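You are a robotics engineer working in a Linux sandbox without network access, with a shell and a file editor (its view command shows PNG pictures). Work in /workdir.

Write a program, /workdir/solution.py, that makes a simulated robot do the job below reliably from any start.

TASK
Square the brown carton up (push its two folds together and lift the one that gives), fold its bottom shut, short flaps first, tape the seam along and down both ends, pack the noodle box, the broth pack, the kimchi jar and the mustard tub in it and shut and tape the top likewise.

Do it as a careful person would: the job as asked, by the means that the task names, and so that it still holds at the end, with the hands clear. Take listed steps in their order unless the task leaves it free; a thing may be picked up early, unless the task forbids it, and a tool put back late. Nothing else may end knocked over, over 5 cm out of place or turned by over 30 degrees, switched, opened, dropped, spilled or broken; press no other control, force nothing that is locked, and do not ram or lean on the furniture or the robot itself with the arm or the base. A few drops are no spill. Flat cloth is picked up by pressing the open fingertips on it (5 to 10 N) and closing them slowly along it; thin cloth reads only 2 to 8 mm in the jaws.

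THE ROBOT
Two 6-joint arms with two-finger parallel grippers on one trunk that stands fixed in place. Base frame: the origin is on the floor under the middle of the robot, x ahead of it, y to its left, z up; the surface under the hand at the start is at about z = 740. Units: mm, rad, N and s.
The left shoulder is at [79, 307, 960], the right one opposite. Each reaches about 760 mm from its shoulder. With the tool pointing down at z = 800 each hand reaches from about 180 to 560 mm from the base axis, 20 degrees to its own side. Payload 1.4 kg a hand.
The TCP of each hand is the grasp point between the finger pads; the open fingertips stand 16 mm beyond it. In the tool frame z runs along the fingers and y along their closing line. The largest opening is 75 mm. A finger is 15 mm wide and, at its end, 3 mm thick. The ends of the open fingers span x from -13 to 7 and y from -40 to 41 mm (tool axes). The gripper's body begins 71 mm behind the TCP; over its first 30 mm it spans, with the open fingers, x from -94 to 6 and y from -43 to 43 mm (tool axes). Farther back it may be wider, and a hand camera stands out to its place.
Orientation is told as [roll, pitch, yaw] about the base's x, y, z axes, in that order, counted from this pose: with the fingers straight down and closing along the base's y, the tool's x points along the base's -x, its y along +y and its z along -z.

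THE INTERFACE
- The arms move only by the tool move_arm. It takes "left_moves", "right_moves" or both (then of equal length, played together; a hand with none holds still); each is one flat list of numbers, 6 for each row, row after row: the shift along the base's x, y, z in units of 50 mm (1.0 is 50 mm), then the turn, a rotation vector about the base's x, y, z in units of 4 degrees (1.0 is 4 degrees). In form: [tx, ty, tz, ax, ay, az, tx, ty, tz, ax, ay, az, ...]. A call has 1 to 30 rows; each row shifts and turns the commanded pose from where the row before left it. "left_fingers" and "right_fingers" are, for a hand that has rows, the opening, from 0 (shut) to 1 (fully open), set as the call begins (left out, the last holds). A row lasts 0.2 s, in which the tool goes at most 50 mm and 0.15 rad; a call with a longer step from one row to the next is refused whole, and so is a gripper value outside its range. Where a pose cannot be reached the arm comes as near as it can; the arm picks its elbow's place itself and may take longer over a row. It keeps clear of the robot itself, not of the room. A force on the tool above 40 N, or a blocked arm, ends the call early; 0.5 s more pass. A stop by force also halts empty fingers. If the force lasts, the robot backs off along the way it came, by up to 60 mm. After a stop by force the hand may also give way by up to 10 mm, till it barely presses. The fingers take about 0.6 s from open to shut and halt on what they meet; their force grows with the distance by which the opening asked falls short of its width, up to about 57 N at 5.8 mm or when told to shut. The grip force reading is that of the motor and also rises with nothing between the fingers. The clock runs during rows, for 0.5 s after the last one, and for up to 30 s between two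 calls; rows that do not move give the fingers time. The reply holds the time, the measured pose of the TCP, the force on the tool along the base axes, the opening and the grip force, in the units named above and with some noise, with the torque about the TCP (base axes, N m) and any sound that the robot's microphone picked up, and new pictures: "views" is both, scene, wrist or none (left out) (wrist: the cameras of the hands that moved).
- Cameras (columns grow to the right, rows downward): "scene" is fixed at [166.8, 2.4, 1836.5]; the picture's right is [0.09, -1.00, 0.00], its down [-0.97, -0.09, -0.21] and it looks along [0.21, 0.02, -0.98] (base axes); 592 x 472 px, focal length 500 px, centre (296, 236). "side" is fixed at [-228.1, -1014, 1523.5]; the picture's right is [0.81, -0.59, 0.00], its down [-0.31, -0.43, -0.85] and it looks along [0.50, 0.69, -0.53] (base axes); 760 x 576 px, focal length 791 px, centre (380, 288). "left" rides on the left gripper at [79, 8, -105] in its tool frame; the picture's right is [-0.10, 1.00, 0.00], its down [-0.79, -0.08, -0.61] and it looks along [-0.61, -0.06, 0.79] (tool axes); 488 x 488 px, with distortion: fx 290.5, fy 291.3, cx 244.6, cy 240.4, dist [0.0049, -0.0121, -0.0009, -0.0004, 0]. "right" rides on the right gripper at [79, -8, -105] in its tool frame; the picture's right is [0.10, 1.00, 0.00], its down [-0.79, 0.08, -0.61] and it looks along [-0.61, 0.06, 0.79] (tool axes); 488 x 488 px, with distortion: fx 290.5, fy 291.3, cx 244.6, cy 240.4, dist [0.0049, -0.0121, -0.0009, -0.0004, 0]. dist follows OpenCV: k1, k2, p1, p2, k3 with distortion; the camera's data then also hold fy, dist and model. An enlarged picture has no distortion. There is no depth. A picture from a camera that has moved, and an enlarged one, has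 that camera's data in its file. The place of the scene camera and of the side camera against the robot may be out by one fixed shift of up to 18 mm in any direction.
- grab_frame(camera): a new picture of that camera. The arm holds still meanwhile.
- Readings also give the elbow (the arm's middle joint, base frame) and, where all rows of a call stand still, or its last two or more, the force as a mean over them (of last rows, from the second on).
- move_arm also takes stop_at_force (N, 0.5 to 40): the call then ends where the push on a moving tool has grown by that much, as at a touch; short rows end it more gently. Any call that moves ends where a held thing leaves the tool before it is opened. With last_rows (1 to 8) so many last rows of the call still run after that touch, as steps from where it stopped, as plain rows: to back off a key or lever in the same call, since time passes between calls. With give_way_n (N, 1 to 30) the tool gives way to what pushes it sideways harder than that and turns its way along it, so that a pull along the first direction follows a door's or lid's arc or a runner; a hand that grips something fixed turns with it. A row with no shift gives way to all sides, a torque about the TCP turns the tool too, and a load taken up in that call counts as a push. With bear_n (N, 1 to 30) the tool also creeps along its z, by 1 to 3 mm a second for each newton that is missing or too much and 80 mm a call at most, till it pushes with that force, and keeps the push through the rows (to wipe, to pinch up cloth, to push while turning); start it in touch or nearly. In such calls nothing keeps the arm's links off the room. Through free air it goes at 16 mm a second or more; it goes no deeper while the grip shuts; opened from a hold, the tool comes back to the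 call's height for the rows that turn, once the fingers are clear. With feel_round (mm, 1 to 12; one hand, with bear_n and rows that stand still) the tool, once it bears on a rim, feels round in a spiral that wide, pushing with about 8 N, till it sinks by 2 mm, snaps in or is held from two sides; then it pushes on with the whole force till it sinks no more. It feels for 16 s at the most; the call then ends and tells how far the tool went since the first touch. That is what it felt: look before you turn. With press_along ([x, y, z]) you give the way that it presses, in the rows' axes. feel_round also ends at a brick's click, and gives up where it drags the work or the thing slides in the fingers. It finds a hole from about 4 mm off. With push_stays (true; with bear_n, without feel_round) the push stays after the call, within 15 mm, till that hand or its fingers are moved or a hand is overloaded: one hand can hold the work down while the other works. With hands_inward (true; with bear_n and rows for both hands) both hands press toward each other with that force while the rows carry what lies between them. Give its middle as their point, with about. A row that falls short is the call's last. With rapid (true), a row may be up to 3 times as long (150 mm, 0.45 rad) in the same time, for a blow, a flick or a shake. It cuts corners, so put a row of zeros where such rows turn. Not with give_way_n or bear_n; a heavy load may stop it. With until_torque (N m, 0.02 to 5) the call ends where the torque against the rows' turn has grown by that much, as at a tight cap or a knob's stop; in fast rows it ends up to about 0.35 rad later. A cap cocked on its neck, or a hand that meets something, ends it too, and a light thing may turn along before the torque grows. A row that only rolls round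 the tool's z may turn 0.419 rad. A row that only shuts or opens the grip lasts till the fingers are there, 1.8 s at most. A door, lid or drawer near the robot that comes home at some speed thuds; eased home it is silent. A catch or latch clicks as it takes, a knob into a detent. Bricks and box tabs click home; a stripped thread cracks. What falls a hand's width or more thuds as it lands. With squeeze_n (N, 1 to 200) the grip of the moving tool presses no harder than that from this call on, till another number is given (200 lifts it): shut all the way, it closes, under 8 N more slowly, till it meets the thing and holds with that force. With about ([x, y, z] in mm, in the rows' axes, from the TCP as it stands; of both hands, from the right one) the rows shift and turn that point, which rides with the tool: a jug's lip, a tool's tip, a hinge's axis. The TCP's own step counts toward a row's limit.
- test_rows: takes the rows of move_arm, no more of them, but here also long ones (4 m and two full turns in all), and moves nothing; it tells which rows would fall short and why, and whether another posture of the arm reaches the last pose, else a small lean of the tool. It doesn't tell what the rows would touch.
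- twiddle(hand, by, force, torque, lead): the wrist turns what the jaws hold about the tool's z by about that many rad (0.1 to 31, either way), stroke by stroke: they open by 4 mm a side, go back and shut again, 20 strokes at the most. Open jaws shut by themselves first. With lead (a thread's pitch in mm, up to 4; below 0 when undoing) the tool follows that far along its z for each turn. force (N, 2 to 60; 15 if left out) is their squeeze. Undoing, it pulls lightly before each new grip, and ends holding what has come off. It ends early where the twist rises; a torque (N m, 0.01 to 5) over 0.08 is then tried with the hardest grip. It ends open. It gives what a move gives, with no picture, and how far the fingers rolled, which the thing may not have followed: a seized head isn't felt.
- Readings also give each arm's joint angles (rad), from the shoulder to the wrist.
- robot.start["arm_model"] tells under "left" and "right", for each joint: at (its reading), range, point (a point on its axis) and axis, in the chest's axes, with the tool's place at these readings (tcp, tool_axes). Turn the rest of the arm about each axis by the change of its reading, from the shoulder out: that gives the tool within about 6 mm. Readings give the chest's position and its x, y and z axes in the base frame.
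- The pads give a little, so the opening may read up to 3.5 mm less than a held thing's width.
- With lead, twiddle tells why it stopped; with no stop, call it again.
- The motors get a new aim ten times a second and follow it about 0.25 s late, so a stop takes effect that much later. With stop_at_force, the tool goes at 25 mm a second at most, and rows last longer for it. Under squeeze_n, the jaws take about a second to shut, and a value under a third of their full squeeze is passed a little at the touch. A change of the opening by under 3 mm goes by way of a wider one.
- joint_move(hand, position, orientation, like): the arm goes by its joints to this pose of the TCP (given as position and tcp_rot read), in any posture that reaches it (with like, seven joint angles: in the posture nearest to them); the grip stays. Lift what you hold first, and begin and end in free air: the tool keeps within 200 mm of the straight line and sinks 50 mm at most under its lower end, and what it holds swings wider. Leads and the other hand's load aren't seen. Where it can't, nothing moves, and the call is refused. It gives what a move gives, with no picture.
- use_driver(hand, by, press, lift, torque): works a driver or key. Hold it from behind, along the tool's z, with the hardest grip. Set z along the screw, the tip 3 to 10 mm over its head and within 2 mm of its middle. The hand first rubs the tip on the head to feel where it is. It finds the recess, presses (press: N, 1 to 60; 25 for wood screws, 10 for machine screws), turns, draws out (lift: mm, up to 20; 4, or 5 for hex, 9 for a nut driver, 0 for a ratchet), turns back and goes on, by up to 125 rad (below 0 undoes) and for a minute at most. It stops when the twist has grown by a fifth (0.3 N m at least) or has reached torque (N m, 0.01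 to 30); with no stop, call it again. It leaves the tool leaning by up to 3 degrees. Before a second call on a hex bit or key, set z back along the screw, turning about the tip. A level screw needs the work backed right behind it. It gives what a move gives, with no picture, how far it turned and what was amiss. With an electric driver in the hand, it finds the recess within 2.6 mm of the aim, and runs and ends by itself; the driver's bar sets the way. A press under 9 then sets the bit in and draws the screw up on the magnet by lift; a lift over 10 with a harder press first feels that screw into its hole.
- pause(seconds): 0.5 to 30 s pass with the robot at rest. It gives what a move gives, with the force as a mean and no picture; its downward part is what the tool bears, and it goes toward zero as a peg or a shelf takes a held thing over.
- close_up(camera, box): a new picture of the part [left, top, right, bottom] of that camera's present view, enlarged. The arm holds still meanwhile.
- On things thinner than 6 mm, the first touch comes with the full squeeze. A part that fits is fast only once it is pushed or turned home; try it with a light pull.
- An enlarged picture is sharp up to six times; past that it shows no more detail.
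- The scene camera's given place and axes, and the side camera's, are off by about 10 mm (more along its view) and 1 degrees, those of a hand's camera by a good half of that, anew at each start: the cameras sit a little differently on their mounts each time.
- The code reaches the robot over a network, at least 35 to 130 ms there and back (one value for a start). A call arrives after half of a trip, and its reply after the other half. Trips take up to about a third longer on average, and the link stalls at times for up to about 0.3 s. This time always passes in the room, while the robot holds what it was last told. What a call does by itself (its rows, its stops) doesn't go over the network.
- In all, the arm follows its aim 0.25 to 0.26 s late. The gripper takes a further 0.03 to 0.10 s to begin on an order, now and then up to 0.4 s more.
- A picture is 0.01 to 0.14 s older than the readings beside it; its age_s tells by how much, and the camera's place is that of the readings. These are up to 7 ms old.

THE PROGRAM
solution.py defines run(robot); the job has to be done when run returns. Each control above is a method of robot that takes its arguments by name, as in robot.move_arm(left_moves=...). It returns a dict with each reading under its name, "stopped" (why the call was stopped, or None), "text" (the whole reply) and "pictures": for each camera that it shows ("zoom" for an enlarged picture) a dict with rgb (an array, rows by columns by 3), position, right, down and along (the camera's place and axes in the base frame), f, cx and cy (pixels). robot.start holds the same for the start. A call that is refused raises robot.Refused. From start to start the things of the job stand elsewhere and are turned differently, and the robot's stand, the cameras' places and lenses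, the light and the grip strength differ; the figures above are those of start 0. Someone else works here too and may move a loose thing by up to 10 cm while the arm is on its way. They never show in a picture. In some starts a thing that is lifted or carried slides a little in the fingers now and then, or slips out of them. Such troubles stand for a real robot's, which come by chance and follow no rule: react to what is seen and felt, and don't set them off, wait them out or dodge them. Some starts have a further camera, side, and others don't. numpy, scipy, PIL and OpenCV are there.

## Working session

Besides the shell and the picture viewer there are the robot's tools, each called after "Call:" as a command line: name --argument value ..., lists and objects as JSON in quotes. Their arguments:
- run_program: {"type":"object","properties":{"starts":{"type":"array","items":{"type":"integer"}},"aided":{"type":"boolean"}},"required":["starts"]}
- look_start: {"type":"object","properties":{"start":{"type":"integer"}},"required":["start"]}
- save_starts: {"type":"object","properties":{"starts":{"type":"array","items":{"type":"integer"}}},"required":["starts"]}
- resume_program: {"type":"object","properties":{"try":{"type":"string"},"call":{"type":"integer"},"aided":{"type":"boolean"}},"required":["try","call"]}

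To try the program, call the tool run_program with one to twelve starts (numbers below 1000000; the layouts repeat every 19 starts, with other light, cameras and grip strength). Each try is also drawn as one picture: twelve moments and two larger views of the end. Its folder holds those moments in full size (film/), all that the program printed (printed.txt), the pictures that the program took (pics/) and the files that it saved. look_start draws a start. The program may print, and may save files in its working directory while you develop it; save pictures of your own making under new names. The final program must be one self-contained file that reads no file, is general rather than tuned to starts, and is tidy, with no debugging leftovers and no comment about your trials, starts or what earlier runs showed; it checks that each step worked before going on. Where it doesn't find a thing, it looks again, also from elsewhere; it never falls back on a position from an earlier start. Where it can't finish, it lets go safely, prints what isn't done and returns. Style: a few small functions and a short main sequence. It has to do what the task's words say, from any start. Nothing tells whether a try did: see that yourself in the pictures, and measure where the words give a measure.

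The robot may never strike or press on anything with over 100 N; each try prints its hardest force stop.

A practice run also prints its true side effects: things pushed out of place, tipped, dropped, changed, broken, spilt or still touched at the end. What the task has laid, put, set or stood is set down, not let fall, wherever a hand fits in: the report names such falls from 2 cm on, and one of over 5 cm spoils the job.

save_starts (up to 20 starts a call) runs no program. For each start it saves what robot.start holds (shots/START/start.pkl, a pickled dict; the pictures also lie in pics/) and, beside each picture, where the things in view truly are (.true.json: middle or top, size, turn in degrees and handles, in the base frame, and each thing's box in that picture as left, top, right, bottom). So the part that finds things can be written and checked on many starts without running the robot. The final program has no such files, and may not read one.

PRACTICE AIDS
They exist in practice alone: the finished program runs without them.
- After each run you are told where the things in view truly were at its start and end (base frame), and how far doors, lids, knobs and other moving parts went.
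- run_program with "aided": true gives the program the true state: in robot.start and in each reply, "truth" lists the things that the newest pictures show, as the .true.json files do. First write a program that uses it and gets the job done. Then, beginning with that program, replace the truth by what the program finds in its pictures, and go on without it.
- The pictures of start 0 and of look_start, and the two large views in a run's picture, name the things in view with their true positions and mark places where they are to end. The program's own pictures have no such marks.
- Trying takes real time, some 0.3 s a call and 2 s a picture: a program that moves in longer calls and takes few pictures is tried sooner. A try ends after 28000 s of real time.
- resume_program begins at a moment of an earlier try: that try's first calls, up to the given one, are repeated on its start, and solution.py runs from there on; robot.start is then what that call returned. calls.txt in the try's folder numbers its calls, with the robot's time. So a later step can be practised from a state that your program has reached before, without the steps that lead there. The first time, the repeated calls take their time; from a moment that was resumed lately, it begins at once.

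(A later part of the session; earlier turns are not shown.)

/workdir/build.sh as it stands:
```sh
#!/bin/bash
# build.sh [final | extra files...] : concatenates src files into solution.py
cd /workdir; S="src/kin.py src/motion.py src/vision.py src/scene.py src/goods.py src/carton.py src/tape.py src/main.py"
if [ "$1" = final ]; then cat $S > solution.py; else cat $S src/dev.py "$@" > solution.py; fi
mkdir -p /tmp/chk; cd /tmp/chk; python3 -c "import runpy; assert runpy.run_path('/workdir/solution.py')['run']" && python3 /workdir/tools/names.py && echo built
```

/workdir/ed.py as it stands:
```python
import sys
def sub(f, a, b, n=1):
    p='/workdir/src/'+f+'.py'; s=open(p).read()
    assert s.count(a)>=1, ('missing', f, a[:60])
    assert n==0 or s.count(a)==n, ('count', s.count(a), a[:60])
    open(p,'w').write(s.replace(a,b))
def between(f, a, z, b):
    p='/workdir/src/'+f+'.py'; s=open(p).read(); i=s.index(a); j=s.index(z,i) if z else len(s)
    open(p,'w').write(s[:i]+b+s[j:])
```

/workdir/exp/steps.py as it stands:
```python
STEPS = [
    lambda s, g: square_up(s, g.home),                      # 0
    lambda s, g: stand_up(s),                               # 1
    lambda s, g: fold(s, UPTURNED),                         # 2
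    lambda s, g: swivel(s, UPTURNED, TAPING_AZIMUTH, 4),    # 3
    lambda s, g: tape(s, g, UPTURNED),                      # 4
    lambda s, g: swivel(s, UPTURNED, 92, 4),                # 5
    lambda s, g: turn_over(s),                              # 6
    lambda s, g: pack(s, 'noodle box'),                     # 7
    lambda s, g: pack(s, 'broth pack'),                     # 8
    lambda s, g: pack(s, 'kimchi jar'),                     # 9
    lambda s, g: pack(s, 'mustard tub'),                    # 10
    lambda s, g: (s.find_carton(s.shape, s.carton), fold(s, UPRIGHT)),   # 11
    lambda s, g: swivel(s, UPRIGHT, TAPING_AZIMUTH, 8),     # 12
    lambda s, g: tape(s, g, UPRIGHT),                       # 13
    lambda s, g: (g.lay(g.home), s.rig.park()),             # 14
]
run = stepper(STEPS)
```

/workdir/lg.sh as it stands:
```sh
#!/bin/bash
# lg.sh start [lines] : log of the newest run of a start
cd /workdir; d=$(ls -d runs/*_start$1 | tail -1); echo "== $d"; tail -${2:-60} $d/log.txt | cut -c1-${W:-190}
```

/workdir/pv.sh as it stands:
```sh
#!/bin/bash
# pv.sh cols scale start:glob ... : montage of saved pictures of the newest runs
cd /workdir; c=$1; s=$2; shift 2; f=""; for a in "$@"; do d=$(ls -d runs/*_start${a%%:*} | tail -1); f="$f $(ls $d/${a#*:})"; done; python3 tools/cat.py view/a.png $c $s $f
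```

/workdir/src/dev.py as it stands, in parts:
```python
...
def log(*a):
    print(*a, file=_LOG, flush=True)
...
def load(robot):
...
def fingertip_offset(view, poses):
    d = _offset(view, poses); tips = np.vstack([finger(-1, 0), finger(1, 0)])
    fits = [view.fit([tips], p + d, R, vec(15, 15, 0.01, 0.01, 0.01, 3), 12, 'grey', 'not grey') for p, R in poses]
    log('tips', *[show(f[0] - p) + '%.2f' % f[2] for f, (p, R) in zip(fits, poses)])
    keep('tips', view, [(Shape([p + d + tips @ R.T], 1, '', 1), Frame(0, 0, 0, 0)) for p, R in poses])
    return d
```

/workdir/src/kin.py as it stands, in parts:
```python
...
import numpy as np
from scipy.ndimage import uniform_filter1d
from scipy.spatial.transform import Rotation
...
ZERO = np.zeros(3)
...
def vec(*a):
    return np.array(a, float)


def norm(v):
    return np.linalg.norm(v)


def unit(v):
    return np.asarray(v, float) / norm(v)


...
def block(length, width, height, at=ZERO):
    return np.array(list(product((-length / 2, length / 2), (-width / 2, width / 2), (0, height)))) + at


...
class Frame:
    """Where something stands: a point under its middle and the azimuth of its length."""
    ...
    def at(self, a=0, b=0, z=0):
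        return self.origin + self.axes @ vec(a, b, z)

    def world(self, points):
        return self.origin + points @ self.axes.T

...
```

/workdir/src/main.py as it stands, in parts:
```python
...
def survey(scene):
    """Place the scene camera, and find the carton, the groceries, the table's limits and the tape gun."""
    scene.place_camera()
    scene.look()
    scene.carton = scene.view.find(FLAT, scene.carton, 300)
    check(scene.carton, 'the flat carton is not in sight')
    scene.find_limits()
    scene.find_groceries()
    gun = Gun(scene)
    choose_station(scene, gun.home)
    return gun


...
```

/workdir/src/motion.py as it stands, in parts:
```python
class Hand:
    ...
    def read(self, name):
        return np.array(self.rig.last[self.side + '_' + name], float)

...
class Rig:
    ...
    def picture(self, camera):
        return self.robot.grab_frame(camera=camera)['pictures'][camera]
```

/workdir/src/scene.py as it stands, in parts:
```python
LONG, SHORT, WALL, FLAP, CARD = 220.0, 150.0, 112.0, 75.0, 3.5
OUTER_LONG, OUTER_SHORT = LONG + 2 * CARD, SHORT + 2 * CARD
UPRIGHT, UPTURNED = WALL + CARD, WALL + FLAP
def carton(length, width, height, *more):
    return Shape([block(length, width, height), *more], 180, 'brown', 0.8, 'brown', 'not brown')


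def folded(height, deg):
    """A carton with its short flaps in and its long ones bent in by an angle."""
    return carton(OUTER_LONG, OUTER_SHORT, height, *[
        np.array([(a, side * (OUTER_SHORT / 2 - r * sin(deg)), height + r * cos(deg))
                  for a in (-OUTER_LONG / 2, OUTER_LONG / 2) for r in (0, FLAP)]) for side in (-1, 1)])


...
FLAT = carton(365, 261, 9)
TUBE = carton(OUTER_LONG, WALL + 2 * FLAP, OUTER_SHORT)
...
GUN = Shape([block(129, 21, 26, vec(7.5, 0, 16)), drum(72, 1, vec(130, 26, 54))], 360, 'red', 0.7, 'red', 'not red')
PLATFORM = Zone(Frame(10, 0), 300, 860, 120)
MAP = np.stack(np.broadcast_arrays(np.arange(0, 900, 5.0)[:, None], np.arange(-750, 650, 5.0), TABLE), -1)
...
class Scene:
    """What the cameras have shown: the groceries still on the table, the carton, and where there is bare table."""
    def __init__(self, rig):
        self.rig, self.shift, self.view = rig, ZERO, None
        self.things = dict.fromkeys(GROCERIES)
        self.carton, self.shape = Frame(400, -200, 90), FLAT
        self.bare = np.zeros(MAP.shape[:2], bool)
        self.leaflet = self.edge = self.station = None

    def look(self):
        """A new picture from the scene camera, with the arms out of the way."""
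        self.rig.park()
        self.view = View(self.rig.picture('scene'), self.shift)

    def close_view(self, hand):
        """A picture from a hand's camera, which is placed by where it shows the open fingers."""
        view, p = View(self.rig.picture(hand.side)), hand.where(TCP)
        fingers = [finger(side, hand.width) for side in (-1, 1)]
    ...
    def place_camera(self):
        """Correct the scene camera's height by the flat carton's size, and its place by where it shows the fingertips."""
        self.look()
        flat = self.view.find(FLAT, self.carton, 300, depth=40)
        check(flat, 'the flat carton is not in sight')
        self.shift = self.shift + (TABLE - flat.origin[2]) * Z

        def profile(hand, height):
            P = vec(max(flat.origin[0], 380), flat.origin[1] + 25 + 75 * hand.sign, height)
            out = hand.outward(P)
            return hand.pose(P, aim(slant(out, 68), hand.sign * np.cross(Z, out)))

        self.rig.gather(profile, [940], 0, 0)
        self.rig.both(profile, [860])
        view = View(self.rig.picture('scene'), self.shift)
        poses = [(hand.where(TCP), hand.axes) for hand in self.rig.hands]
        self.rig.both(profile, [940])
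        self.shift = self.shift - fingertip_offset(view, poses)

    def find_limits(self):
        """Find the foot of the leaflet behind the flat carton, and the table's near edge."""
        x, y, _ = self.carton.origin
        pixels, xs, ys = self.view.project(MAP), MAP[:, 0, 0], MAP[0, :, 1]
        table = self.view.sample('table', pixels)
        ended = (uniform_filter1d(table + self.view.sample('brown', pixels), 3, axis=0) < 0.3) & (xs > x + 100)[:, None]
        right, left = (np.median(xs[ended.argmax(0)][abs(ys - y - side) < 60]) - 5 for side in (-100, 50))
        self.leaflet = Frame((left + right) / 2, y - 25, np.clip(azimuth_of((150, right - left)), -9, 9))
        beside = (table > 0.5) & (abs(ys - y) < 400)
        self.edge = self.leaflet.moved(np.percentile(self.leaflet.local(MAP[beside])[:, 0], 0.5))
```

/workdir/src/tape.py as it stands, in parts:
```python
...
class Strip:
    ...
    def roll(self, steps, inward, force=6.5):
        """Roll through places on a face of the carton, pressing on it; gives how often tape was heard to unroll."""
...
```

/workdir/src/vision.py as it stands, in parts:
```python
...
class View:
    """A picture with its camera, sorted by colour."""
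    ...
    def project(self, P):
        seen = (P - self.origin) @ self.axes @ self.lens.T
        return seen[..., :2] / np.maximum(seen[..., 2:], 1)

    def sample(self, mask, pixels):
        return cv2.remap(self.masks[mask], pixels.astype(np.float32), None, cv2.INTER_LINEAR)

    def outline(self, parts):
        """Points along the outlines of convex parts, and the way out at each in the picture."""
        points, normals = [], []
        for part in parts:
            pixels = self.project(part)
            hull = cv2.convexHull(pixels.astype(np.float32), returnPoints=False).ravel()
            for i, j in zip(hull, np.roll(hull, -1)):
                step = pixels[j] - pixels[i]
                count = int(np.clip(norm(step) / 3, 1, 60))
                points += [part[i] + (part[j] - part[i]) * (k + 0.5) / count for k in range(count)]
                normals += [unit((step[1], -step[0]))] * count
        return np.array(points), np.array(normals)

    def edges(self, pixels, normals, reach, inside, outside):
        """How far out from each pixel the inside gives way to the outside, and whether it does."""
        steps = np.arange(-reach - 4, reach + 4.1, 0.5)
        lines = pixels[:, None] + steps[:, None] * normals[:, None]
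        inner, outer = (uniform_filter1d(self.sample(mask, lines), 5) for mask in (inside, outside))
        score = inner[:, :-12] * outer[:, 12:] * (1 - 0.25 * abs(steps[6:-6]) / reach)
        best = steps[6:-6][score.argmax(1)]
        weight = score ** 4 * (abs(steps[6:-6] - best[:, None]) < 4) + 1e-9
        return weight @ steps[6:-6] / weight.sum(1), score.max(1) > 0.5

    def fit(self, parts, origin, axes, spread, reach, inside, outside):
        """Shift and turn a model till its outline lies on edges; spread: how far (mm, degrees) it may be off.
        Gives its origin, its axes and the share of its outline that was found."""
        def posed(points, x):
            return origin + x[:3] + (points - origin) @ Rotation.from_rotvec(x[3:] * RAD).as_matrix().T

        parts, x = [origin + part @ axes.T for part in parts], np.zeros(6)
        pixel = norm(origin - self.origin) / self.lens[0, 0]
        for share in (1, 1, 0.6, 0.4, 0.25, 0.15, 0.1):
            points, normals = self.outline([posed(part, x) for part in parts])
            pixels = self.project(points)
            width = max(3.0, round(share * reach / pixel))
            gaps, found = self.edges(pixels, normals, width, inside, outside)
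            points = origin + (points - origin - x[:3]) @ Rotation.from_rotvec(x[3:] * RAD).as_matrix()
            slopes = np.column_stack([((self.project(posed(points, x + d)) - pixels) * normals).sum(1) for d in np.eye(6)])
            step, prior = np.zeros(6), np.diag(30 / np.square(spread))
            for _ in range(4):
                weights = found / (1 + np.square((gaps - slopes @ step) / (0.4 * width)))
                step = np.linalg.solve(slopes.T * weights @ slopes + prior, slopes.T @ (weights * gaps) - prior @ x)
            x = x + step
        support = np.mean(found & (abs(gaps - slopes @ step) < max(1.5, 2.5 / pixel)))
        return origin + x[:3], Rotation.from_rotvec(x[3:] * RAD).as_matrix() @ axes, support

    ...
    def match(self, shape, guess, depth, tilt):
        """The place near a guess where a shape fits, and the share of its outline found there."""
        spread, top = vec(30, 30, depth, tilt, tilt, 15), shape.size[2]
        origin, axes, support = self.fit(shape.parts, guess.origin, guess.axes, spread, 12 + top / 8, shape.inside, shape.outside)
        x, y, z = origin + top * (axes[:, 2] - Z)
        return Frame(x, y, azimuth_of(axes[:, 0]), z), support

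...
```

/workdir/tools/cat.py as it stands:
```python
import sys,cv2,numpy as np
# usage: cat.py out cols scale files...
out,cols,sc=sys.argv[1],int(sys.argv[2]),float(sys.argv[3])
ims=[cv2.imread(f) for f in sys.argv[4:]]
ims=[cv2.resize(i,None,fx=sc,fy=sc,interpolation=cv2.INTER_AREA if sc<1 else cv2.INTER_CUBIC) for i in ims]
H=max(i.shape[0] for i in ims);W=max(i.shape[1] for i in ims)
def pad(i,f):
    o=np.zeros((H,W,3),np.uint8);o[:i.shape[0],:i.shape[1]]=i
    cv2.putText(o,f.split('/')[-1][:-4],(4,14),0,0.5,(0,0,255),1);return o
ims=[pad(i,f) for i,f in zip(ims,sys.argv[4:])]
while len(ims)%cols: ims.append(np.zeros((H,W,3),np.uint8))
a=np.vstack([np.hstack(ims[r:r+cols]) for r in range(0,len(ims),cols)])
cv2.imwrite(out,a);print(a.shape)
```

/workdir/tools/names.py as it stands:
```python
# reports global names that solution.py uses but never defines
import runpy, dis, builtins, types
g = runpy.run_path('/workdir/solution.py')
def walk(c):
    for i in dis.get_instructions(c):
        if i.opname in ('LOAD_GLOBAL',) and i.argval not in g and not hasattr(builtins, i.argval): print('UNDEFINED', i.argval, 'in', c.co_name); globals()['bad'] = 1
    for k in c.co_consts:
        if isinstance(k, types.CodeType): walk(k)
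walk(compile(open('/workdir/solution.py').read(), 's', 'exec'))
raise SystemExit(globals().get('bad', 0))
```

Call:
run_program --starts '[6,0,17]' --aided true

```text
start 6: the program ran to its end; ended at 182 s after 77 calls; force stops 0; side effects: none; picture: runs/065_start6/film.png
truly, at the start (base frame, mm): brown carton middle [396.0, -35.0, 742.0], turned -90.0 degrees; noodle box middle [411.0, 259.0, 757.0], turned -8.0 degrees; brown carton inside top [346.0, -35.0, 818.0], turned -90.0 degrees; broth pack middle [429.0, 158.0, 772.0], turned -113.0 degrees; kimchi jar middle [604.0, 205.0, 770.0], turned -64.0 degrees; mustard tub middle [568.0, 332.0, 760.0], turned -113.0 degrees; brown carton front bottom flap middle [302.0, -35.0, 742.0], turned to 0.0 degrees (shut 90.0, open 0.0); brown carton left bottom flap middle [306.0, 0.0, 748.0], turned to 0.0 degrees (shut 90.0, open 0.0); brown carton back bottom flap middle [301.0, -185.0, 751.0], turned to 0.0 degrees (shut 90.0, open 0.0); brown carton left wall middle [396.0, 0.0, 748.0], turned to 2.0 degrees (shut 90.0, open 0.0); brown carton right bottom flap middle [305.0, -220.0, 744.0], turned to -0.0 degrees (shut 90.0, open 0.0); brown carton back wall middle [395.0, -185.0, 751.0], turned to 178.0 degrees (shut 90.0, open 0.0); splash pan middle [375.0, 410.0, 749.0], turned -78.0 degrees; brown carton right wall middle [395.0, -221.0, 744.0], turned to 2.0 degrees (shut 90.0, open 0.0); brown carton left top flap middle [486.0, -1.0, 748.0], turned to 0.0 degrees (shut 90.0, open 0.0); brown carton front top flap middle [490.0, -36.0, 742.0], turned to 0.0 degrees (shut 90.0, open 0.0)
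truly, at the end (base frame, mm): brown carton middle [323.0, -107.0, 871.0], turned -85.0 degrees; noodle box middle [411.0, 259.0, 757.0], turned -8.0 degrees; brown carton inside top [399.0, -101.0, 921.0], turned -85.0 degrees; broth pack middle [482.0, 344.0, 772.0], turned -115.0 degrees; kimchi jar middle [604.0, 205.0, 770.0], turned -64.0 degrees; mustard tub middle [568.0, 332.0, 760.0], turned -113.0 degrees; kimchi pot middle [165.0, -745.0, 763.0], turned -90.0 degrees; tie ring middle [358.0, 585.0, 746.0], turned -45.0 degrees; pickled radish pot middle [255.0, -745.0, 763.0], turned -90.0 degrees; splash pan middle [375.0, 410.0, 749.0], turned -78.0 degrees; bean sprout pot middle [345.0, -745.0, 763.0], turned -90.0 degrees; black bean pot middle [165.0, -835.0, 763.0], turned -90.0 degrees; seaweed pot middle [255.0, -835.0, 763.0], turned -90.0 degrees; brown carton right wall middle [409.0, -215.0, 871.0], turned to 87.5 degrees (shut 90.0, open 0.0); brown carton right bottom flap middle [407.0, -177.0, 926.0], turned to 85.8 degrees (shut 90.0, open 0.0); spinach pot middle [345.0, -835.0, 763.0], turned -90.0 degrees
truly, parts that move: brown carton front bottom flap turns from 90 (shut) to 0 (open) degrees: 0 at the start, -1.4 to 0.1 on the way, -1.4 at the end; brown carton left bottom flap turns from 90 (shut) to 0 (open) degrees: 0 at the start, 0 to 138.6 on the way, 83.2 at the end; brown carton back bottom flap turns from 90 (shut) to 0 (open) degrees: 0 at the start, -25.4 to 9 on the way, -3.6 at the end; brown carton left wall turns from 90 (shut) to 0 (open) degrees: 2 at the start, 2 to 135 on the way, 87.5 at the end; brown carton right bottom flap turns from 90 (shut) to 0 (open) degrees: -0 at the start, -0 to 142.7 on the way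, 85.8 at the end; brown carton back wall turns from 90 (shut) to 0 (open) degrees: 178 at the start, 45 to 178 on the way, 92.5 at the end; brown carton right wall turns from 90 (shut) to 0 (open) degrees: 2 at the start, 2 to 135 on the way, 87.5 at the end; brown carton left top flap turns from 90 (shut) to 0 (open) degrees: 0 at the start, 0 to 0 on the way, 0 at the end

start 0: the program ran to its end; ended at 217 s after 89 calls; force stops 0; side effects: none; picture: runs/065_start0/film.png
truly, at the start (base frame, mm): noodle box middle [392.0, 62.0, 757.0], turned -1.0 degrees; brown carton inside top [400.0, -180.0, 818.0], turned -107.0 degrees; broth pack middle [307.0, -72.0, 772.0], turned 24.0 degrees; kimchi jar middle [460.0, -22.0, 770.0], turned -100.0 degrees; mustard tub middle [569.0, -18.0, 760.0], turned 170.0 degrees; brown carton back bottom flap middle [314.0, -310.0, 751.0], turned to 0.0 degrees (shut 90.0, open 0.0); brown carton back wall middle [403.0, -338.0, 751.0], turned to 178.0 degrees (shut 90.0, open 0.0); tie ring middle [358.0, 385.0, 746.0], turned -45.0 degrees; brown carton right bottom flap middle [307.0, -345.0, 744.0], turned to -0.0 degrees (shut 90.0, open 0.0); brown carton right wall middle [393.0, -372.0, 744.0], turned to 2.0 degrees (shut 90.0, open 0.0); brown carton front bottom flap middle [358.0, -167.0, 742.0], turned to 0.0 degrees (shut 90.0, open 0.0); brown carton back top flap middle [493.0, -366.0, 751.0], turned to 0.0 degrees (shut 90.0, open 0.0); brown carton left bottom flap middle [372.0, -135.0, 748.0], turned to 0.0 degrees (shut 90.0, open 0.0); brown carton left wall middle [458.0, -162.0, 748.0], turned to 2.0 degrees (shut 90.0, open 0.0); brown carton right top flap middle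 [479.0, -398.0, 744.0], turned to -0.0 degrees (shut 90.0, open 0.0); brown carton front top flap middle [537.0, -223.0, 742.0], turned to 0.0 degrees (shut 90.0, open 0.0)
truly, at the end (base frame, mm): brown carton middle [322.0, -165.0, 871.0], turned -89.0 degrees; noodle box middle [392.0, 62.0, 757.0], turned -1.0 degrees; brown carton inside top [398.0, -163.0, 921.0], turned -89.0 degrees; broth pack middle [515.0, 213.0, 772.0], turned -5.0 degrees; kimchi jar middle [484.0, 136.0, 770.0], turned -100.0 degrees; mustard tub middle [572.0, -16.0, 760.0], turned 166.0 degrees; brown carton right wall middle [401.0, -278.0, 871.0], turned to 87.4 degrees (shut 90.0, open 0.0); tie ring middle [358.0, 385.0, 746.0], turned -45.0 degrees; brown carton right bottom flap middle [402.0, -240.0, 921.0], turned to 94.0 degrees (shut 90.0, open 0.0); brown carton front bottom flap middle [321.0, -165.0, 965.0], turned to -1.5 degrees (shut 90.0, open 0.0); brown carton right top flap middle [401.0, -278.0, 782.0], turned to 0.0 degrees (shut 90.0, open 0.0); red tape gun middle [496.0, -577.0, 769.0], turned 1.0 degrees; brown carton front top flap middle [322.0, -165.0, 778.0], turned to 1.1 degrees (shut 90.0, open 0.0)
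truly, parts that move: brown carton back bottom flap turns from 90 (shut) to 0 (open) degrees: 0 at the start, -30.1 to 8 on the way, -4.3 at the end; brown carton back wall turns from 90 (shut) to 0 (open) degrees: 178 at the start, 45 to 178 on the way, 92.6 at the end; brown carton right bottom flap turns from 90 (shut) to 0 (open) degrees: -0 at the start, -0 to 141.3 on the way, 94 at the end; brown carton right wall turns from 90 (shut) to 0 (open) degrees: 2 at the start, 2 to 135.1 on the way, 87.4 at the end; brown carton front bottom flap turns from 90 (shut) to 0 (open) degrees: 0 at the start, -1.5 to 0.1 on the way, -1.5 at the end; brown carton back top flap turns from 90 (shut) to 0 (open) degrees: 0 at the start, 0 to 0.3 on the way, 0.3 at the end; brown carton left bottom flap turns from 90 (shut) to 0 (open) degrees: 0 at the start, 0 to 149.1 on the way, 93.5 at the end; brown carton left wall turns from 90 (shut) to 0 (open) degrees: 2 at the start, 2 to 135.1 on the way, 87.4 at the end

start 17: the program ran to its end; ended at 185 s after 83 calls; force stops 0; side effects: none; picture: runs/065_start17/film.png
truly, at the start (base frame, mm): brown carton middle [261.0, -154.0, 742.0], turned -74.0 degrees; noodle box middle [337.0, 89.0, 757.0], turned 82.0 degrees; brown carton inside top [213.0, -168.0, 818.0], turned -74.0 degrees; broth pack middle [252.0, 158.0, 772.0], turned -115.0 degrees; kimchi jar middle [449.0, 85.0, 770.0], turned -114.0 degrees; mustard tub middle [420.0, 224.0, 760.0], turned 29.0 degrees; brown carton back wall middle [302.0, -298.0, 751.0], turned to 178.0 degrees (shut 90.0, open 0.0); brown carton back top flap middle [392.0, -272.0, 751.0], turned to 0.0 degrees (shut 90.0, open 0.0); brown carton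 front top flap middle [351.0, -128.0, 742.0], turned to 0.0 degrees (shut 90.0, open 0.0); brown carton left wall middle [251.0, -120.0, 748.0], turned to 2.0 degrees (shut 90.0, open 0.0); brown carton left top flap middle [337.0, -96.0, 748.0], turned to 0.0 degrees (shut 90.0, open 0.0); brown carton back bottom flap middle [212.0, -324.0, 751.0], turned to 0.0 degrees (shut 90.0, open 0.0); brown carton front bottom flap middle [171.0, -180.0, 742.0], turned to 0.0 degrees (shut 90.0, open 0.0); brown carton left bottom flap middle [165.0, -145.0, 748.0], turned to 0.0 degrees (shut 90.0, open 0.0); red tape gun middle [366.0, -462.0, 769.0], turned -1.0 degrees; splash pan middle [275.0, 310.0, 749.0], turned -78.0 degrees
truly, at the end (base frame, mm): brown carton middle [323.0, -166.0, 871.0], turned -89.0 degrees; noodle box middle [498.0, 256.0, 757.0], turned 95.0 degrees; brown carton inside top [400.0, -164.0, 921.0], turned -89.0 degrees; broth pack middle [252.0, 158.0, 772.0], turned -115.0 degrees; kimchi jar middle [414.0, 303.0, 770.0], turned -114.0 degrees; mustard tub middle [420.0, 224.0, 760.0], turned 29.0 degrees; tie ring middle [258.0, 485.0, 746.0], turned -45.0 degrees; brown carton right bottom flap middle [401.0, -283.0, 961.0], turned to -0.0 degrees (shut 90.0, open 0.0); red tape gun middle [366.0, -462.0, 769.0], turned -1.0 degrees; brown carton right wall middle [402.0, -283.0, 871.0], turned to 84.6 degrees (shut 90.0, open 0.0); splash pan middle [275.0, 310.0, 749.0], turned -78.0 degrees; brown carton front bottom flap middle [323.0, -166.0, 965.0], turned to 0.1 degrees (shut 90.0, open 0.0); cup washer foot middle [435.0, 435.0, 759.0], turned -90.0 degrees; brown carton right top flap middle [401.0, -283.0, 782.0], turned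 to -0.0 degrees (shut 90.0, open 0.0); pickled radish pot middle [155.0, -845.0, 763.0], turned -90.0 degrees; bean sprout pot middle [245.0, -845.0, 763.0], turned -90.0 degrees
truly, parts that move: brown carton back wall turns from 90 (shut) to 0 (open) degrees: 178 at the start, 45 to 178 on the way, 95.4 at the end; brown carton back top flap turns from 90 (shut) to 0 (open) degrees: 0 at the start, 0 to 0 on the way, 0 at the end; brown carton front top flap turns from 90 (shut) to 0 (open) degrees: 0 at the start, 0 to 4.4 on the way, 1.3 at the end; brown carton left wall turns from 90 (shut) to 0 (open) degrees: 2 at the start, 2 to 135.1 on the way, 84.6 at the end; brown carton left top flap turns from 90 (shut) to 0 (open) degrees: 0 at the start, 0 to 0.4 on the way, 0.3 at the end; brown carton back bottom flap turns from 90 (shut) to 0 (open) degrees: 0 at the start, -26.1 to 8.4 on the way, 0.2 at the end; brown carton front bottom flap turns from 90 (shut) to 0 (open) degrees: 0 at the start, 0 to 0.1 on the way, 0.1 at the end; brown carton left bottom flap turns from 90 (shut) to 0 (open) degrees: 0 at the start, 0 to 0 on the way, 0 at the end
```

```bash
cd /workdir && for s in 6 0 17; do ./lg.sh $s 18; done; ./pv.sh 3 0.6 6:*fail* 0:*fail* 17:*fail*
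```

```text
== runs/065_start6
129#58 square_up F(403,-397,740|-4) -> None 
130#59 ======== SAVED step 1
153#68 find_carton F(400,-107,740|90) -> F(413,-103,740|90) sup0.83 rW=85
153#68 stand_up  -> None 
155#69 ======== SAVED step 2
176#73 fold_short_flaps F(413,-103,927|90) -> None 
182#76 find_carton F(413,-103,740|90) FAILED Failed the carton is not in the shape it should have
  File "solution.py", line 970, in fold
    top = scene.find_carton(folded(height, 0), scene.carton).moved(z=height)
          ~~~~~~~~~~~~~~~~~^^^^^^^^^^^^^^^^^^^^^^^^^^^^^^^^^
  File "solution.py", line 1305, in g
    try: r = f(*a, **k)
             ~^^^^^^^^^
  File "solution.py", line 572, in find_carton
    raise Failed('the carton is not in the shape it should have')
<run_path>.Failed: the carton is not in the shape it should have

real time 220
== runs/065_start0
159#69 square_up F(404,-606,740|6) -> None 
161#70 ======== SAVED step 1
186#80 find_carton F(400,-170,740|90) -> F(408,-165,740|91) sup0.72 rW=86
186#80 stand_up  -> None 
187#81 ======== SAVED step 2
210#85 fold_short_flaps F(408,-165,927|91) -> None 
216#88 find_carton F(408,-165,740|91) FAILED Failed the carton is not in the shape it should have
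  File "solution.py", line 970, in fold
    top = scene.find_carton(folded(height, 0), scene.carton).moved(z=height)
          ~~~~~~~~~~~~~~~~~^^^^^^^^^^^^^^^^^^^^^^^^^^^^^^^^^
  File "solution.py", line 1305, in g
    try: r = f(*a, **k)
             ~^^^^^^^^^
  File "solution.py", line 572, in find_carton
    raise Failed('the carton is not in the shape it should have')
<run_path>.Failed: the carton is not in the shape it should have

real time 268
== runs/065_start17
 93#45 drag F(289,-228,740|106) F(400,-159,740|90) -> None 
 98#47 find_carton F(400,-159,740|90) -> F(405,-157,740|90) sup0.96 
158#70 find_carton F(405,-165,740|90) -> F(410,-152,740|89) sup0.68 rW=92
158#70 square_up F(283,-484,740|-4) -> None 
159#71 ======== SAVED step 1
184#82 find_carton F(400,-170,740|90) FAILED Failed the carton is not in the shape it should have
184#82 stand_up  FAILED Failed the carton is not in the shape it should have
  File "solution.py", line 926, in stand_up
    scene.find_carton(carton(OUTER_LONG, OUTER_SHORT, UPTURNED + FLAP), scene.station)
    ~~~~~~~~~~~~~~~~~^^^^^^^^^^^^^^^^^^^^^^^^^^^^^^^^^^^^^^^^^^^^^^^^^^^^^^^^^^^^^^^^^
  File "solution.py", line 1305, in g
    try: r = f(*a, **k)
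             ~^^^^^^^^^
  File "solution.py", line 572, in find_carton
    raise Failed('the carton is not in the shape it should have')
<run_path>.Failed: the carton is not in the shape it should have

real time 237
(425, 1599, 3)
```

View /workdir/view/a.png

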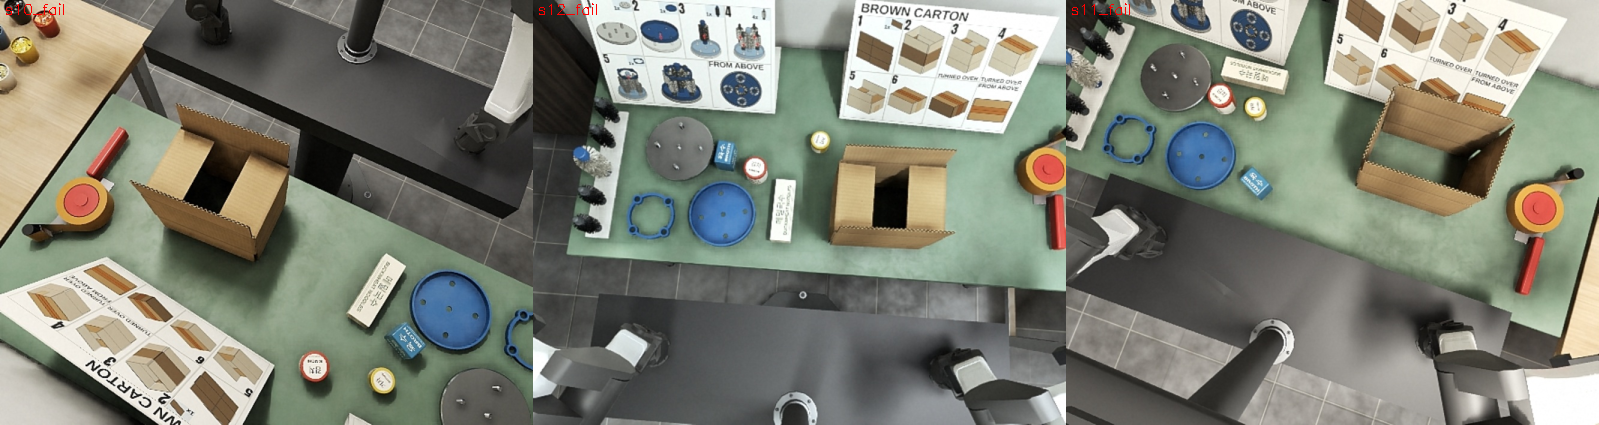

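```bash
cd /workdir && ls runs/065_start17/pics | tail -6; cat runs/065_start17/pics/$(ls runs/065_start17/pics | grep json | tail -1) | head -c 600; echo; grep place_cam runs/065_*/log.txt | cut -c1-150
cat > tools/off.py <<'E'
# offline helpers: exec solution sources without dev part
import sys, os, json, glob, re, pickle
import numpy as np, cv2
from PIL import Image
_src = ''.join(open('/workdir/src/%s.py' % n).read() for n in 'kin motion vision scene goods carton tape main'.split())
exec(compile(_src, 'sol', 'exec'))
np.set_printoptions(precision=1, suppress=True, linewidth=200)
def pic(path):
    d = json.load(open(path[:-4] + '.json')); d = {k: np.array(v) if isinstance(v, list) else v for k, v in d.items()}
    d['rgb'] = np.array(Image.open(path).convert('RGB')); return d
def shift_of(run):
    m = re.findall(r'place_camera.*?\[(.*?)\]', open(run + '/log.txt').read())
    return vec(*map(float, m[-1].split()))
def view_of(run, k=-1, cam='scene', shift=None):
    p = sorted(glob.glob(run + '/pics/*%s.png' % cam))[k]; d = pic(p)
    v = View(d, (shift_of(run) if shift is None else shift) if cam == 'scene' else ZERO)
    v.rgb = d['rgb'] if d.get('dist') is None else cv2.undistort(d['rgb'], v.lens, np.array(d['dist'], float)); return v
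def draw(v, shape, f, mask=None, half=130, scale=2):
    im = v.rgb[..., ::-1].copy()
    if mask: im = (im * (0.35 + 0.65 * v.masks[mask][..., None]) + 60 * v.masks[mask][..., None]).clip(0, 255).astype(np.uint8)
    im = cv2.resize(im, None, fx=scale, fy=scale)
    for u in v.project(v.outline([f.world(p) for p in shape.parts])[0]): cv2.circle(im, (int((u[0] + .5) * scale), int((u[1] + .5) * scale)), 1, (255, 0, 255), -1)
    c = (v.project(f.at(z=shape.size[2] / 2)) * scale).astype(int); h = half * scale
    im = cv2.copyMakeBorder(im, h, h, h, h, cv2.BORDER_CONSTANT)
    return im[c[1]:c[1] + 2 * h, c[0]:c[0] + 2 * h]
def montage(ims, cols, out='/workdir/view/a.png'):
    ims = ims + [ims[0] * 0] * (-len(ims) % cols)
    cv2.imwrite(out, np.vstack([np.hstack(ims[i:i + cols]) for i in range(0, len(ims), cols)]))
def show(f): return 'F(%.0f,%.0f,%.0f|%.1f)' % (*f.origin, f.azimuth) if f else None
E
cat > /tmp/t.py <<'E'
exec(open('/workdir/tools/off.py').read())
ims=[]
for s, shape, near in ((6, folded(UPTURNED,0), Frame(413,-103,90)), (0, folded(UPTURNED,0), Frame(408,-165,91)), (17, carton(OUTER_LONG, OUTER_SHORT, UPTURNED+FLAP), Frame(400,-170,90))):
    v = view_of('/workdir/runs/065_start%d' % s)
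    f, sup = v.match(shape, near, 1, .01); print(s, show(f), sup)
    ims.append(draw(v, shape, f, 'brown', 110))
montage(ims, 3)
E
python3 /tmp/t.py
```

```text
104_scene.json
104_scene.png
105_scene.json
105_scene.png
106_scene.json
106_scene.png
{"position": [104.6, -54.5, 1722.6], "right": [0.3287, -0.9444, 0.0], "down": [-0.9357, -0.3256, -0.136], "along": [0.1284, 0.0447, -0.9907], "f": 486.6, "cx": 296.0, "cy": 236.0, "age_s": 0.025}
runs/065_start0/log.txt: 12#6 place_camera  -> None [  1  -6 -13]
runs/065_start17/log.txt: 12#6 place_camera  -> None [ 26 -19  11]
runs/065_start6/log.txt: 12#6 place_camera  -> None [ 8 10 -6]
6 F(414,-101,740|94.8) 0.47058823529411764
0 F(409,-169,740|91.7) 0.45592705167173253
17 F(420,-171,740|87.4) 0.42613636363636365
```

View /workdir/view/a.png

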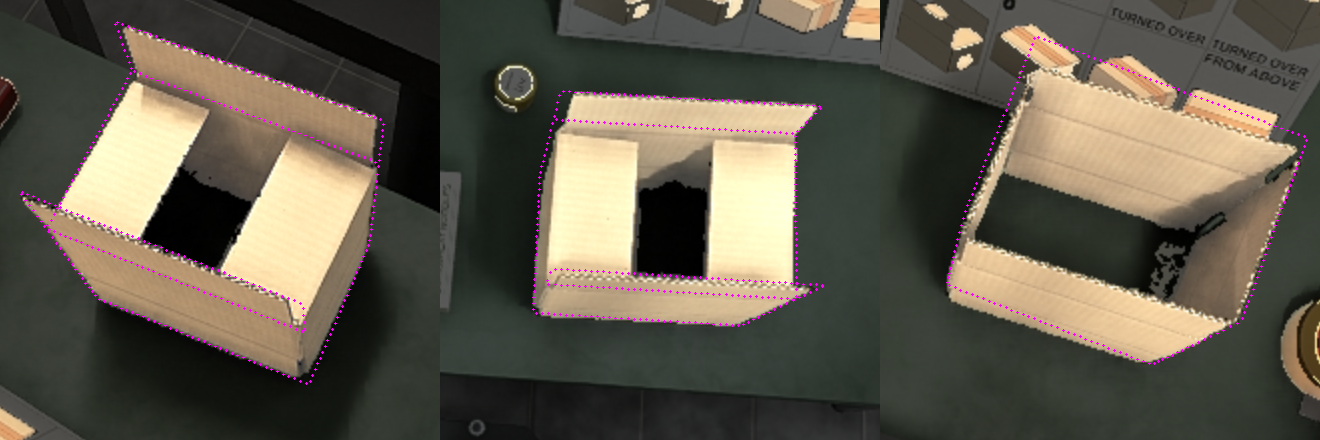

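```bash
cd /workdir && for s in 6 0 17; do grep -E "tips|survey|find_carton" runs/065_start$s/log.txt | cut -c1-260; done; python3 - <<'E'
import cv2, glob, numpy as np
ims=[]
for s in (6,0,17):
    im=cv2.imread(glob.glob('/workdir/runs/065_start%d/*tips.jpg'%s)[0]); m=(im[...,0]>200)&(im[...,1]<90)&(im[...,2]>200)
    ys,xs=np.nonzero(m); cy,cx=int(np.median(ys)),int((xs.min()+xs.max())/2)
    im=cv2.copyMakeBorder(im,200,200,200,200,0)[cy+200-90:cy+200+90,cx+200-130:cx+200+130]
    ims.append(cv2.resize(im,None,fx=2.2,fy=2.2))
cv2.imwrite('/workdir/view/a.png',np.hstack(ims))
E
```

```text
tips [-14  -9   0]0.68 [ -1 -10  -0]0.61
 24#11 survey  ->  F(400,-107,740|90)nooF(424,258,740|-8)[411.0, 259.0, 757.0] broF(439,157,740|64)[429.0, 158.0, 772.0] kimF(616,206,740|-0)[604.0, 205.0, 770.0] musF(579,333,740|-0)[568.0, 332.0, 760.0]
 28#14 find_carton F(410,-110,740|90) -> F(410,-110,740|90) sup1.00 
 53#27 find_carton F(410,-110,740|90) -> F(410,-110,740|90) sup1.00 
 72#35 find_carton F(400,-72,740|90) -> F(397,-73,740|90) sup1.00 
129#58 find_carton F(397,-82,740|90) -> F(406,-40,740|90) sup0.67 
153#68 find_carton F(400,-107,740|90) -> F(413,-103,740|90) sup0.83 rW=85
182#76 find_carton F(413,-103,740|90) FAILED Failed the carton is not in the shape it should have
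    top = scene.find_carton(folded(height, 0), scene.carton).moved(z=height)
  File "solution.py", line 572, in find_carton
tips [-1  8 -0]0.60 [-0  5  0]0.50
 24#11 survey  ->  F(400,-170,740|90)nooF(393,58,740|-0)[392.0, 62.0, 757.0] broF(312,-80,740|27)[307.0, -72.0, 772.0] kimF(466,-26,740|0)[460.0, -22.0, 770.0] musF(573,-20,740|-0)[569.0, -18.0, 760.0]
 27#14 find_carton F(433,-270,740|74) -> F(433,-270,740|74) sup0.99 rW=2
 79#38 find_carton F(433,-270,740|74) -> F(433,-270,740|74) sup1.00 rW=2
100#46 find_carton F(400,-270,740|90) -> F(411,-268,740|89) sup0.99 rW=2
159#69 find_carton F(413,-185,740|89) -> F(408,-189,740|87) sup0.70 rW=92
186#80 find_carton F(400,-170,740|90) -> F(408,-165,740|91) sup0.72 rW=86
216#88 find_carton F(408,-165,740|91) FAILED Failed the carton is not in the shape it should have
    top = scene.find_carton(folded(height, 0), scene.carton).moved(z=height)
  File "solution.py", line 572, in find_carton
tips [-29  17  -0]0.62 [-24  21   0]0.59
 24#12 survey  ->  F(400,-170,740|90)nooF(345,84,740|82)[337.0, 89.0, 757.0] broF(262,152,740|63)[252.0, 158.0, 772.0] kimF(459,82,740|0)[449.0, 85.0, 770.0] musF(428,219,740|-0)[420.0, 224.0, 760.0]
 27#15 find_carton F(289,-228,740|106) -> F(289,-228,740|106) sup0.72 
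 76#39 find_carton F(289,-228,740|106) -> F(289,-228,740|106) sup0.72 
 98#47 find_carton F(400,-159,740|90) -> F(405,-157,740|90) sup0.96 
158#70 find_carton F(405,-165,740|90) -> F(410,-152,740|89) sup0.68 rW=92
184#82 find_carton F(400,-170,740|90) FAILED Failed the carton is not in the shape it should have
    scene.find_carton(carton(OUTER_LONG, OUTER_SHORT, UPTURNED + FLAP), scene.station)
  File "solution.py", line 572, in find_carton
numpy/_core/fromnumeric.py:3860: RuntimeWarning: Mean of empty slice.
  return _methods._mean(a, axis=axis, dtype=dtype,
numpy/_core/_methods.py:144: RuntimeWarning: invalid value encountered in scalar divide
  ret = ret.dtype.type(ret / rcount)
Traceback (most recent call last):
  File "<stdin>", line 5, in <module>
ValueError: cannot convert float NaN to integer
```

View /workdir/view/a.png

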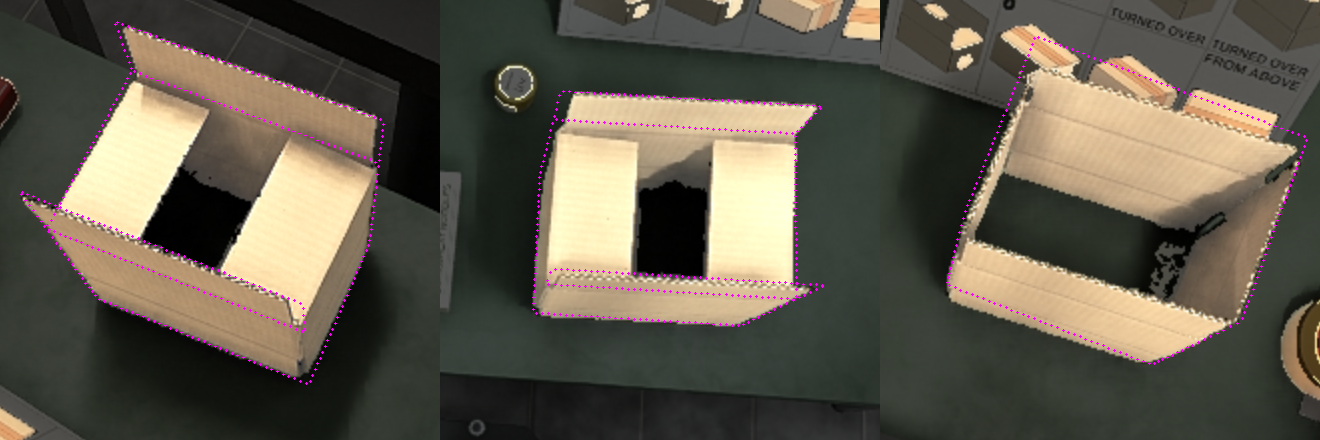

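```bash
cd /workdir && python3 - <<'E'
from ed import *
sub('vision', "from_nothing", "", 0) if False else None
between('vision', "    def outline(self, parts):", "    def edges(", '''    def outline(self, parts):
        """Points along the common outline of convex parts, and the way out at each in the picture."""
        points, normals, hulls = [], [], []
        for part in parts:
            pixels = self.project(part).astype(np.float32)
            hull = cv2.convexHull(pixels, returnPoints=False).ravel()
            hulls.append(pixels[hull])
            for i, j in zip(hull, np.roll(hull, -1)):
                step = pixels[j] - pixels[i]
                count = int(np.clip(norm(step) / 3, 1, 60))
                points += [part[i] + (part[j] - part[i]) * (k + 0.5) / count for k in range(count)]
                normals += [unit((step[1], -step[0]))] * count
        points, normals = np.array(points), np.array(normals)
        outer = [all(cv2.pointPolygonTest(hull, tuple(pixel), False) < 0 for hull in hulls) for pixel in self.project(points) + 3 * normals]
        return points[outer], normals[outer]

    def ignore(self, decoys):
        """Leave out pixels that are brown without the carton, and count what brown card encloses as carton."""
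        card = cv2.morphologyEx(self.masks['brown'] * ~decoys, cv2.MORPH_CLOSE, np.ones((5, 5)))
        card = binary_fill_holes(card + decoys)
        self.masks['brown'], self.masks['not brown'] = (card & ~decoys).astype(np.float32), (~card).astype(np.float32)

''')
sub('kin', "import uniform_filter1d", "import binary_fill_holes, uniform_filter1d")
sub('vision', "        support = np.mean(found & (abs(gaps - slopes @ step) < max(1.5, 2.5 / pixel)))\n",
"""        visible = np.mean(sum(self.sample(mask, pixels[:, None]) for mask in (inside, outside)) > 0.5)
        support = np.mean(found & (abs(gaps - slopes @ step) < max(1.5, 2.5 / pixel))) / max(visible, 0.75)
""")
sub('scene', "        self.view = View(self.rig.picture('scene'), self.shift)\n\n    def close", "        self.view = View(self.rig.picture('scene'), self.shift)\n        if self.decoys is not None:\n            self.view.ignore(self.decoys)\n\n    def close")
sub('scene', "self.leaflet = self.edge = self.station = None", "self.leaflet = self.edge = self.station = self.decoys = None")
sub('scene', "    def find_limits(self):", '''    def find_decoys(self):
        """Note what else than the flat carton looks brown."""
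        brown = self.view.masks['brown'].copy()
        corners = self.view.project(self.carton.world(block(*FLAT.size + (20, 20, 0))))
        cv2.fillConvexPoly(brown, cv2.convexHull(corners.astype(np.int32)), 0)
        self.decoys = cv2.dilate(cv2.morphologyEx(brown, cv2.MORPH_OPEN, np.ones((2, 2))), np.ones((5, 5))) > 0

    def find_limits(self):''')
sub('main', "    scene.find_limits()\n", "    scene.find_limits()\n    scene.find_decoys()\n")
sub('scene', "self.shift = self.shift - fingertip_offset(view, poses)", "self.shift = self.shift - fingertip_offset(view, poses) - DROOP")
sub('scene', "PLATFORM = ", "DROOP = vec(7, -2, 0)  # how far the tips of level hands hang back from their readings\nPLATFORM = ")
E
cat > /tmp/t.py <<'E'
exec(open('/workdir/tools/off.py').read())
ims=[]
for s, shape, near, flat in ((6, folded(UPTURNED,0), Frame(413,-103,90), Frame(410,-110,90)), (0, folded(UPTURNED,0), Frame(408,-165,91), Frame(433,-270,74)), (17, carton(OUTER_LONG, OUTER_SHORT, UPTURNED+FLAP), Frame(400,-170,90), Frame(289,-228,106))):
    run='/workdir/runs/065_start%d' % s
    sc = Scene(None); sc.carton = flat; sc.view = view_of(run, 2); sc.find_decoys()
    v = view_of(run); v.ignore(sc.decoys)
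    f, sup = v.match(shape, near, 1, .01); print(s, show(f), sup)
    ims.append(draw(v, shape, f, 'brown', 110))
    for n, sh in (('tube', TUBE), ('open', carton(OUTER_LONG, OUTER_SHORT, UPTURNED+FLAP)), ('f0', folded(UPTURNED,0)), ('f49', folded(UPTURNED,49)), ('shut', carton(OUTER_LONG, OUTER_SHORT, UPTURNED+3))):
        print('   ', n, '%.2f' % v.match(sh, near, 1, .01)[1], end='')
    print()
montage(ims, 3)
E
python3 /tmp/t.py; ls runs/065_start17/pics | head -20
```

```text
6 F(414,-101,740|94.9) 0.8290155440414507
    tube 0.38    open 0.77    f0 0.83    f49 0.48    shut 0.60
0 F(409,-169,740|91.7) 0.8373493975903614
    tube 0.45    open 0.73    f0 0.84    f49 0.53    shut 0.62
17 F(412,-171,740|89.5) 0.6323809523809524
    tube 0.28    open 0.63    f0 0.49    f49 0.38    shut 0.47
000_left.json
000_left.png
000_right.json
000_right.png
000_scene.json
000_scene.png
000_side.json
000_side.png
002_scene.json
002_scene.png
006_scene.json
006_scene.png
011_scene.json
011_scene.png
013_right.json
013_right.png
018_scene.json
018_scene.png
021_left.json
021_left.png
```

View /workdir/view/a.png

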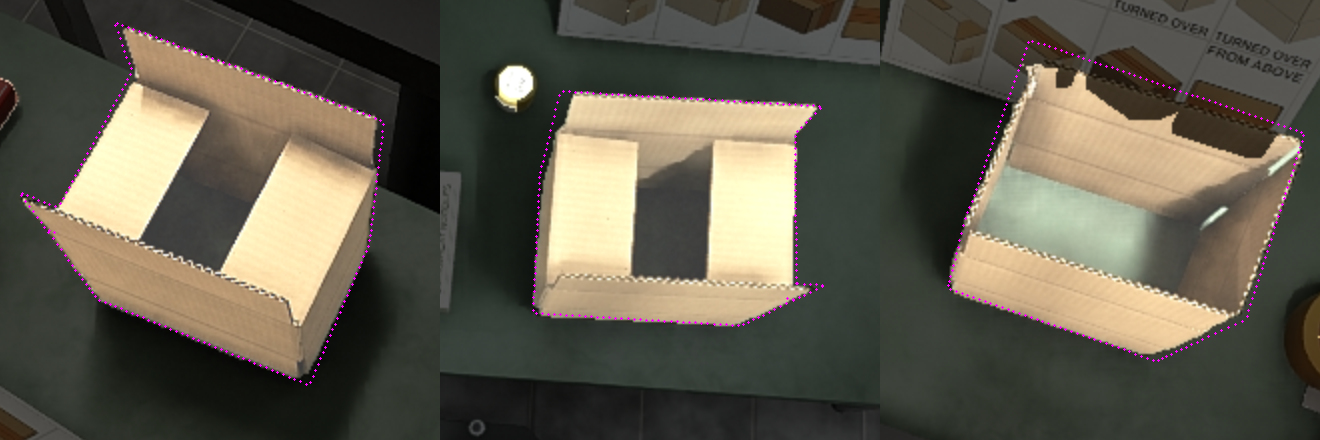

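```bash
cd /workdir && ./build.sh exp/steps.py
```

```text
built
```

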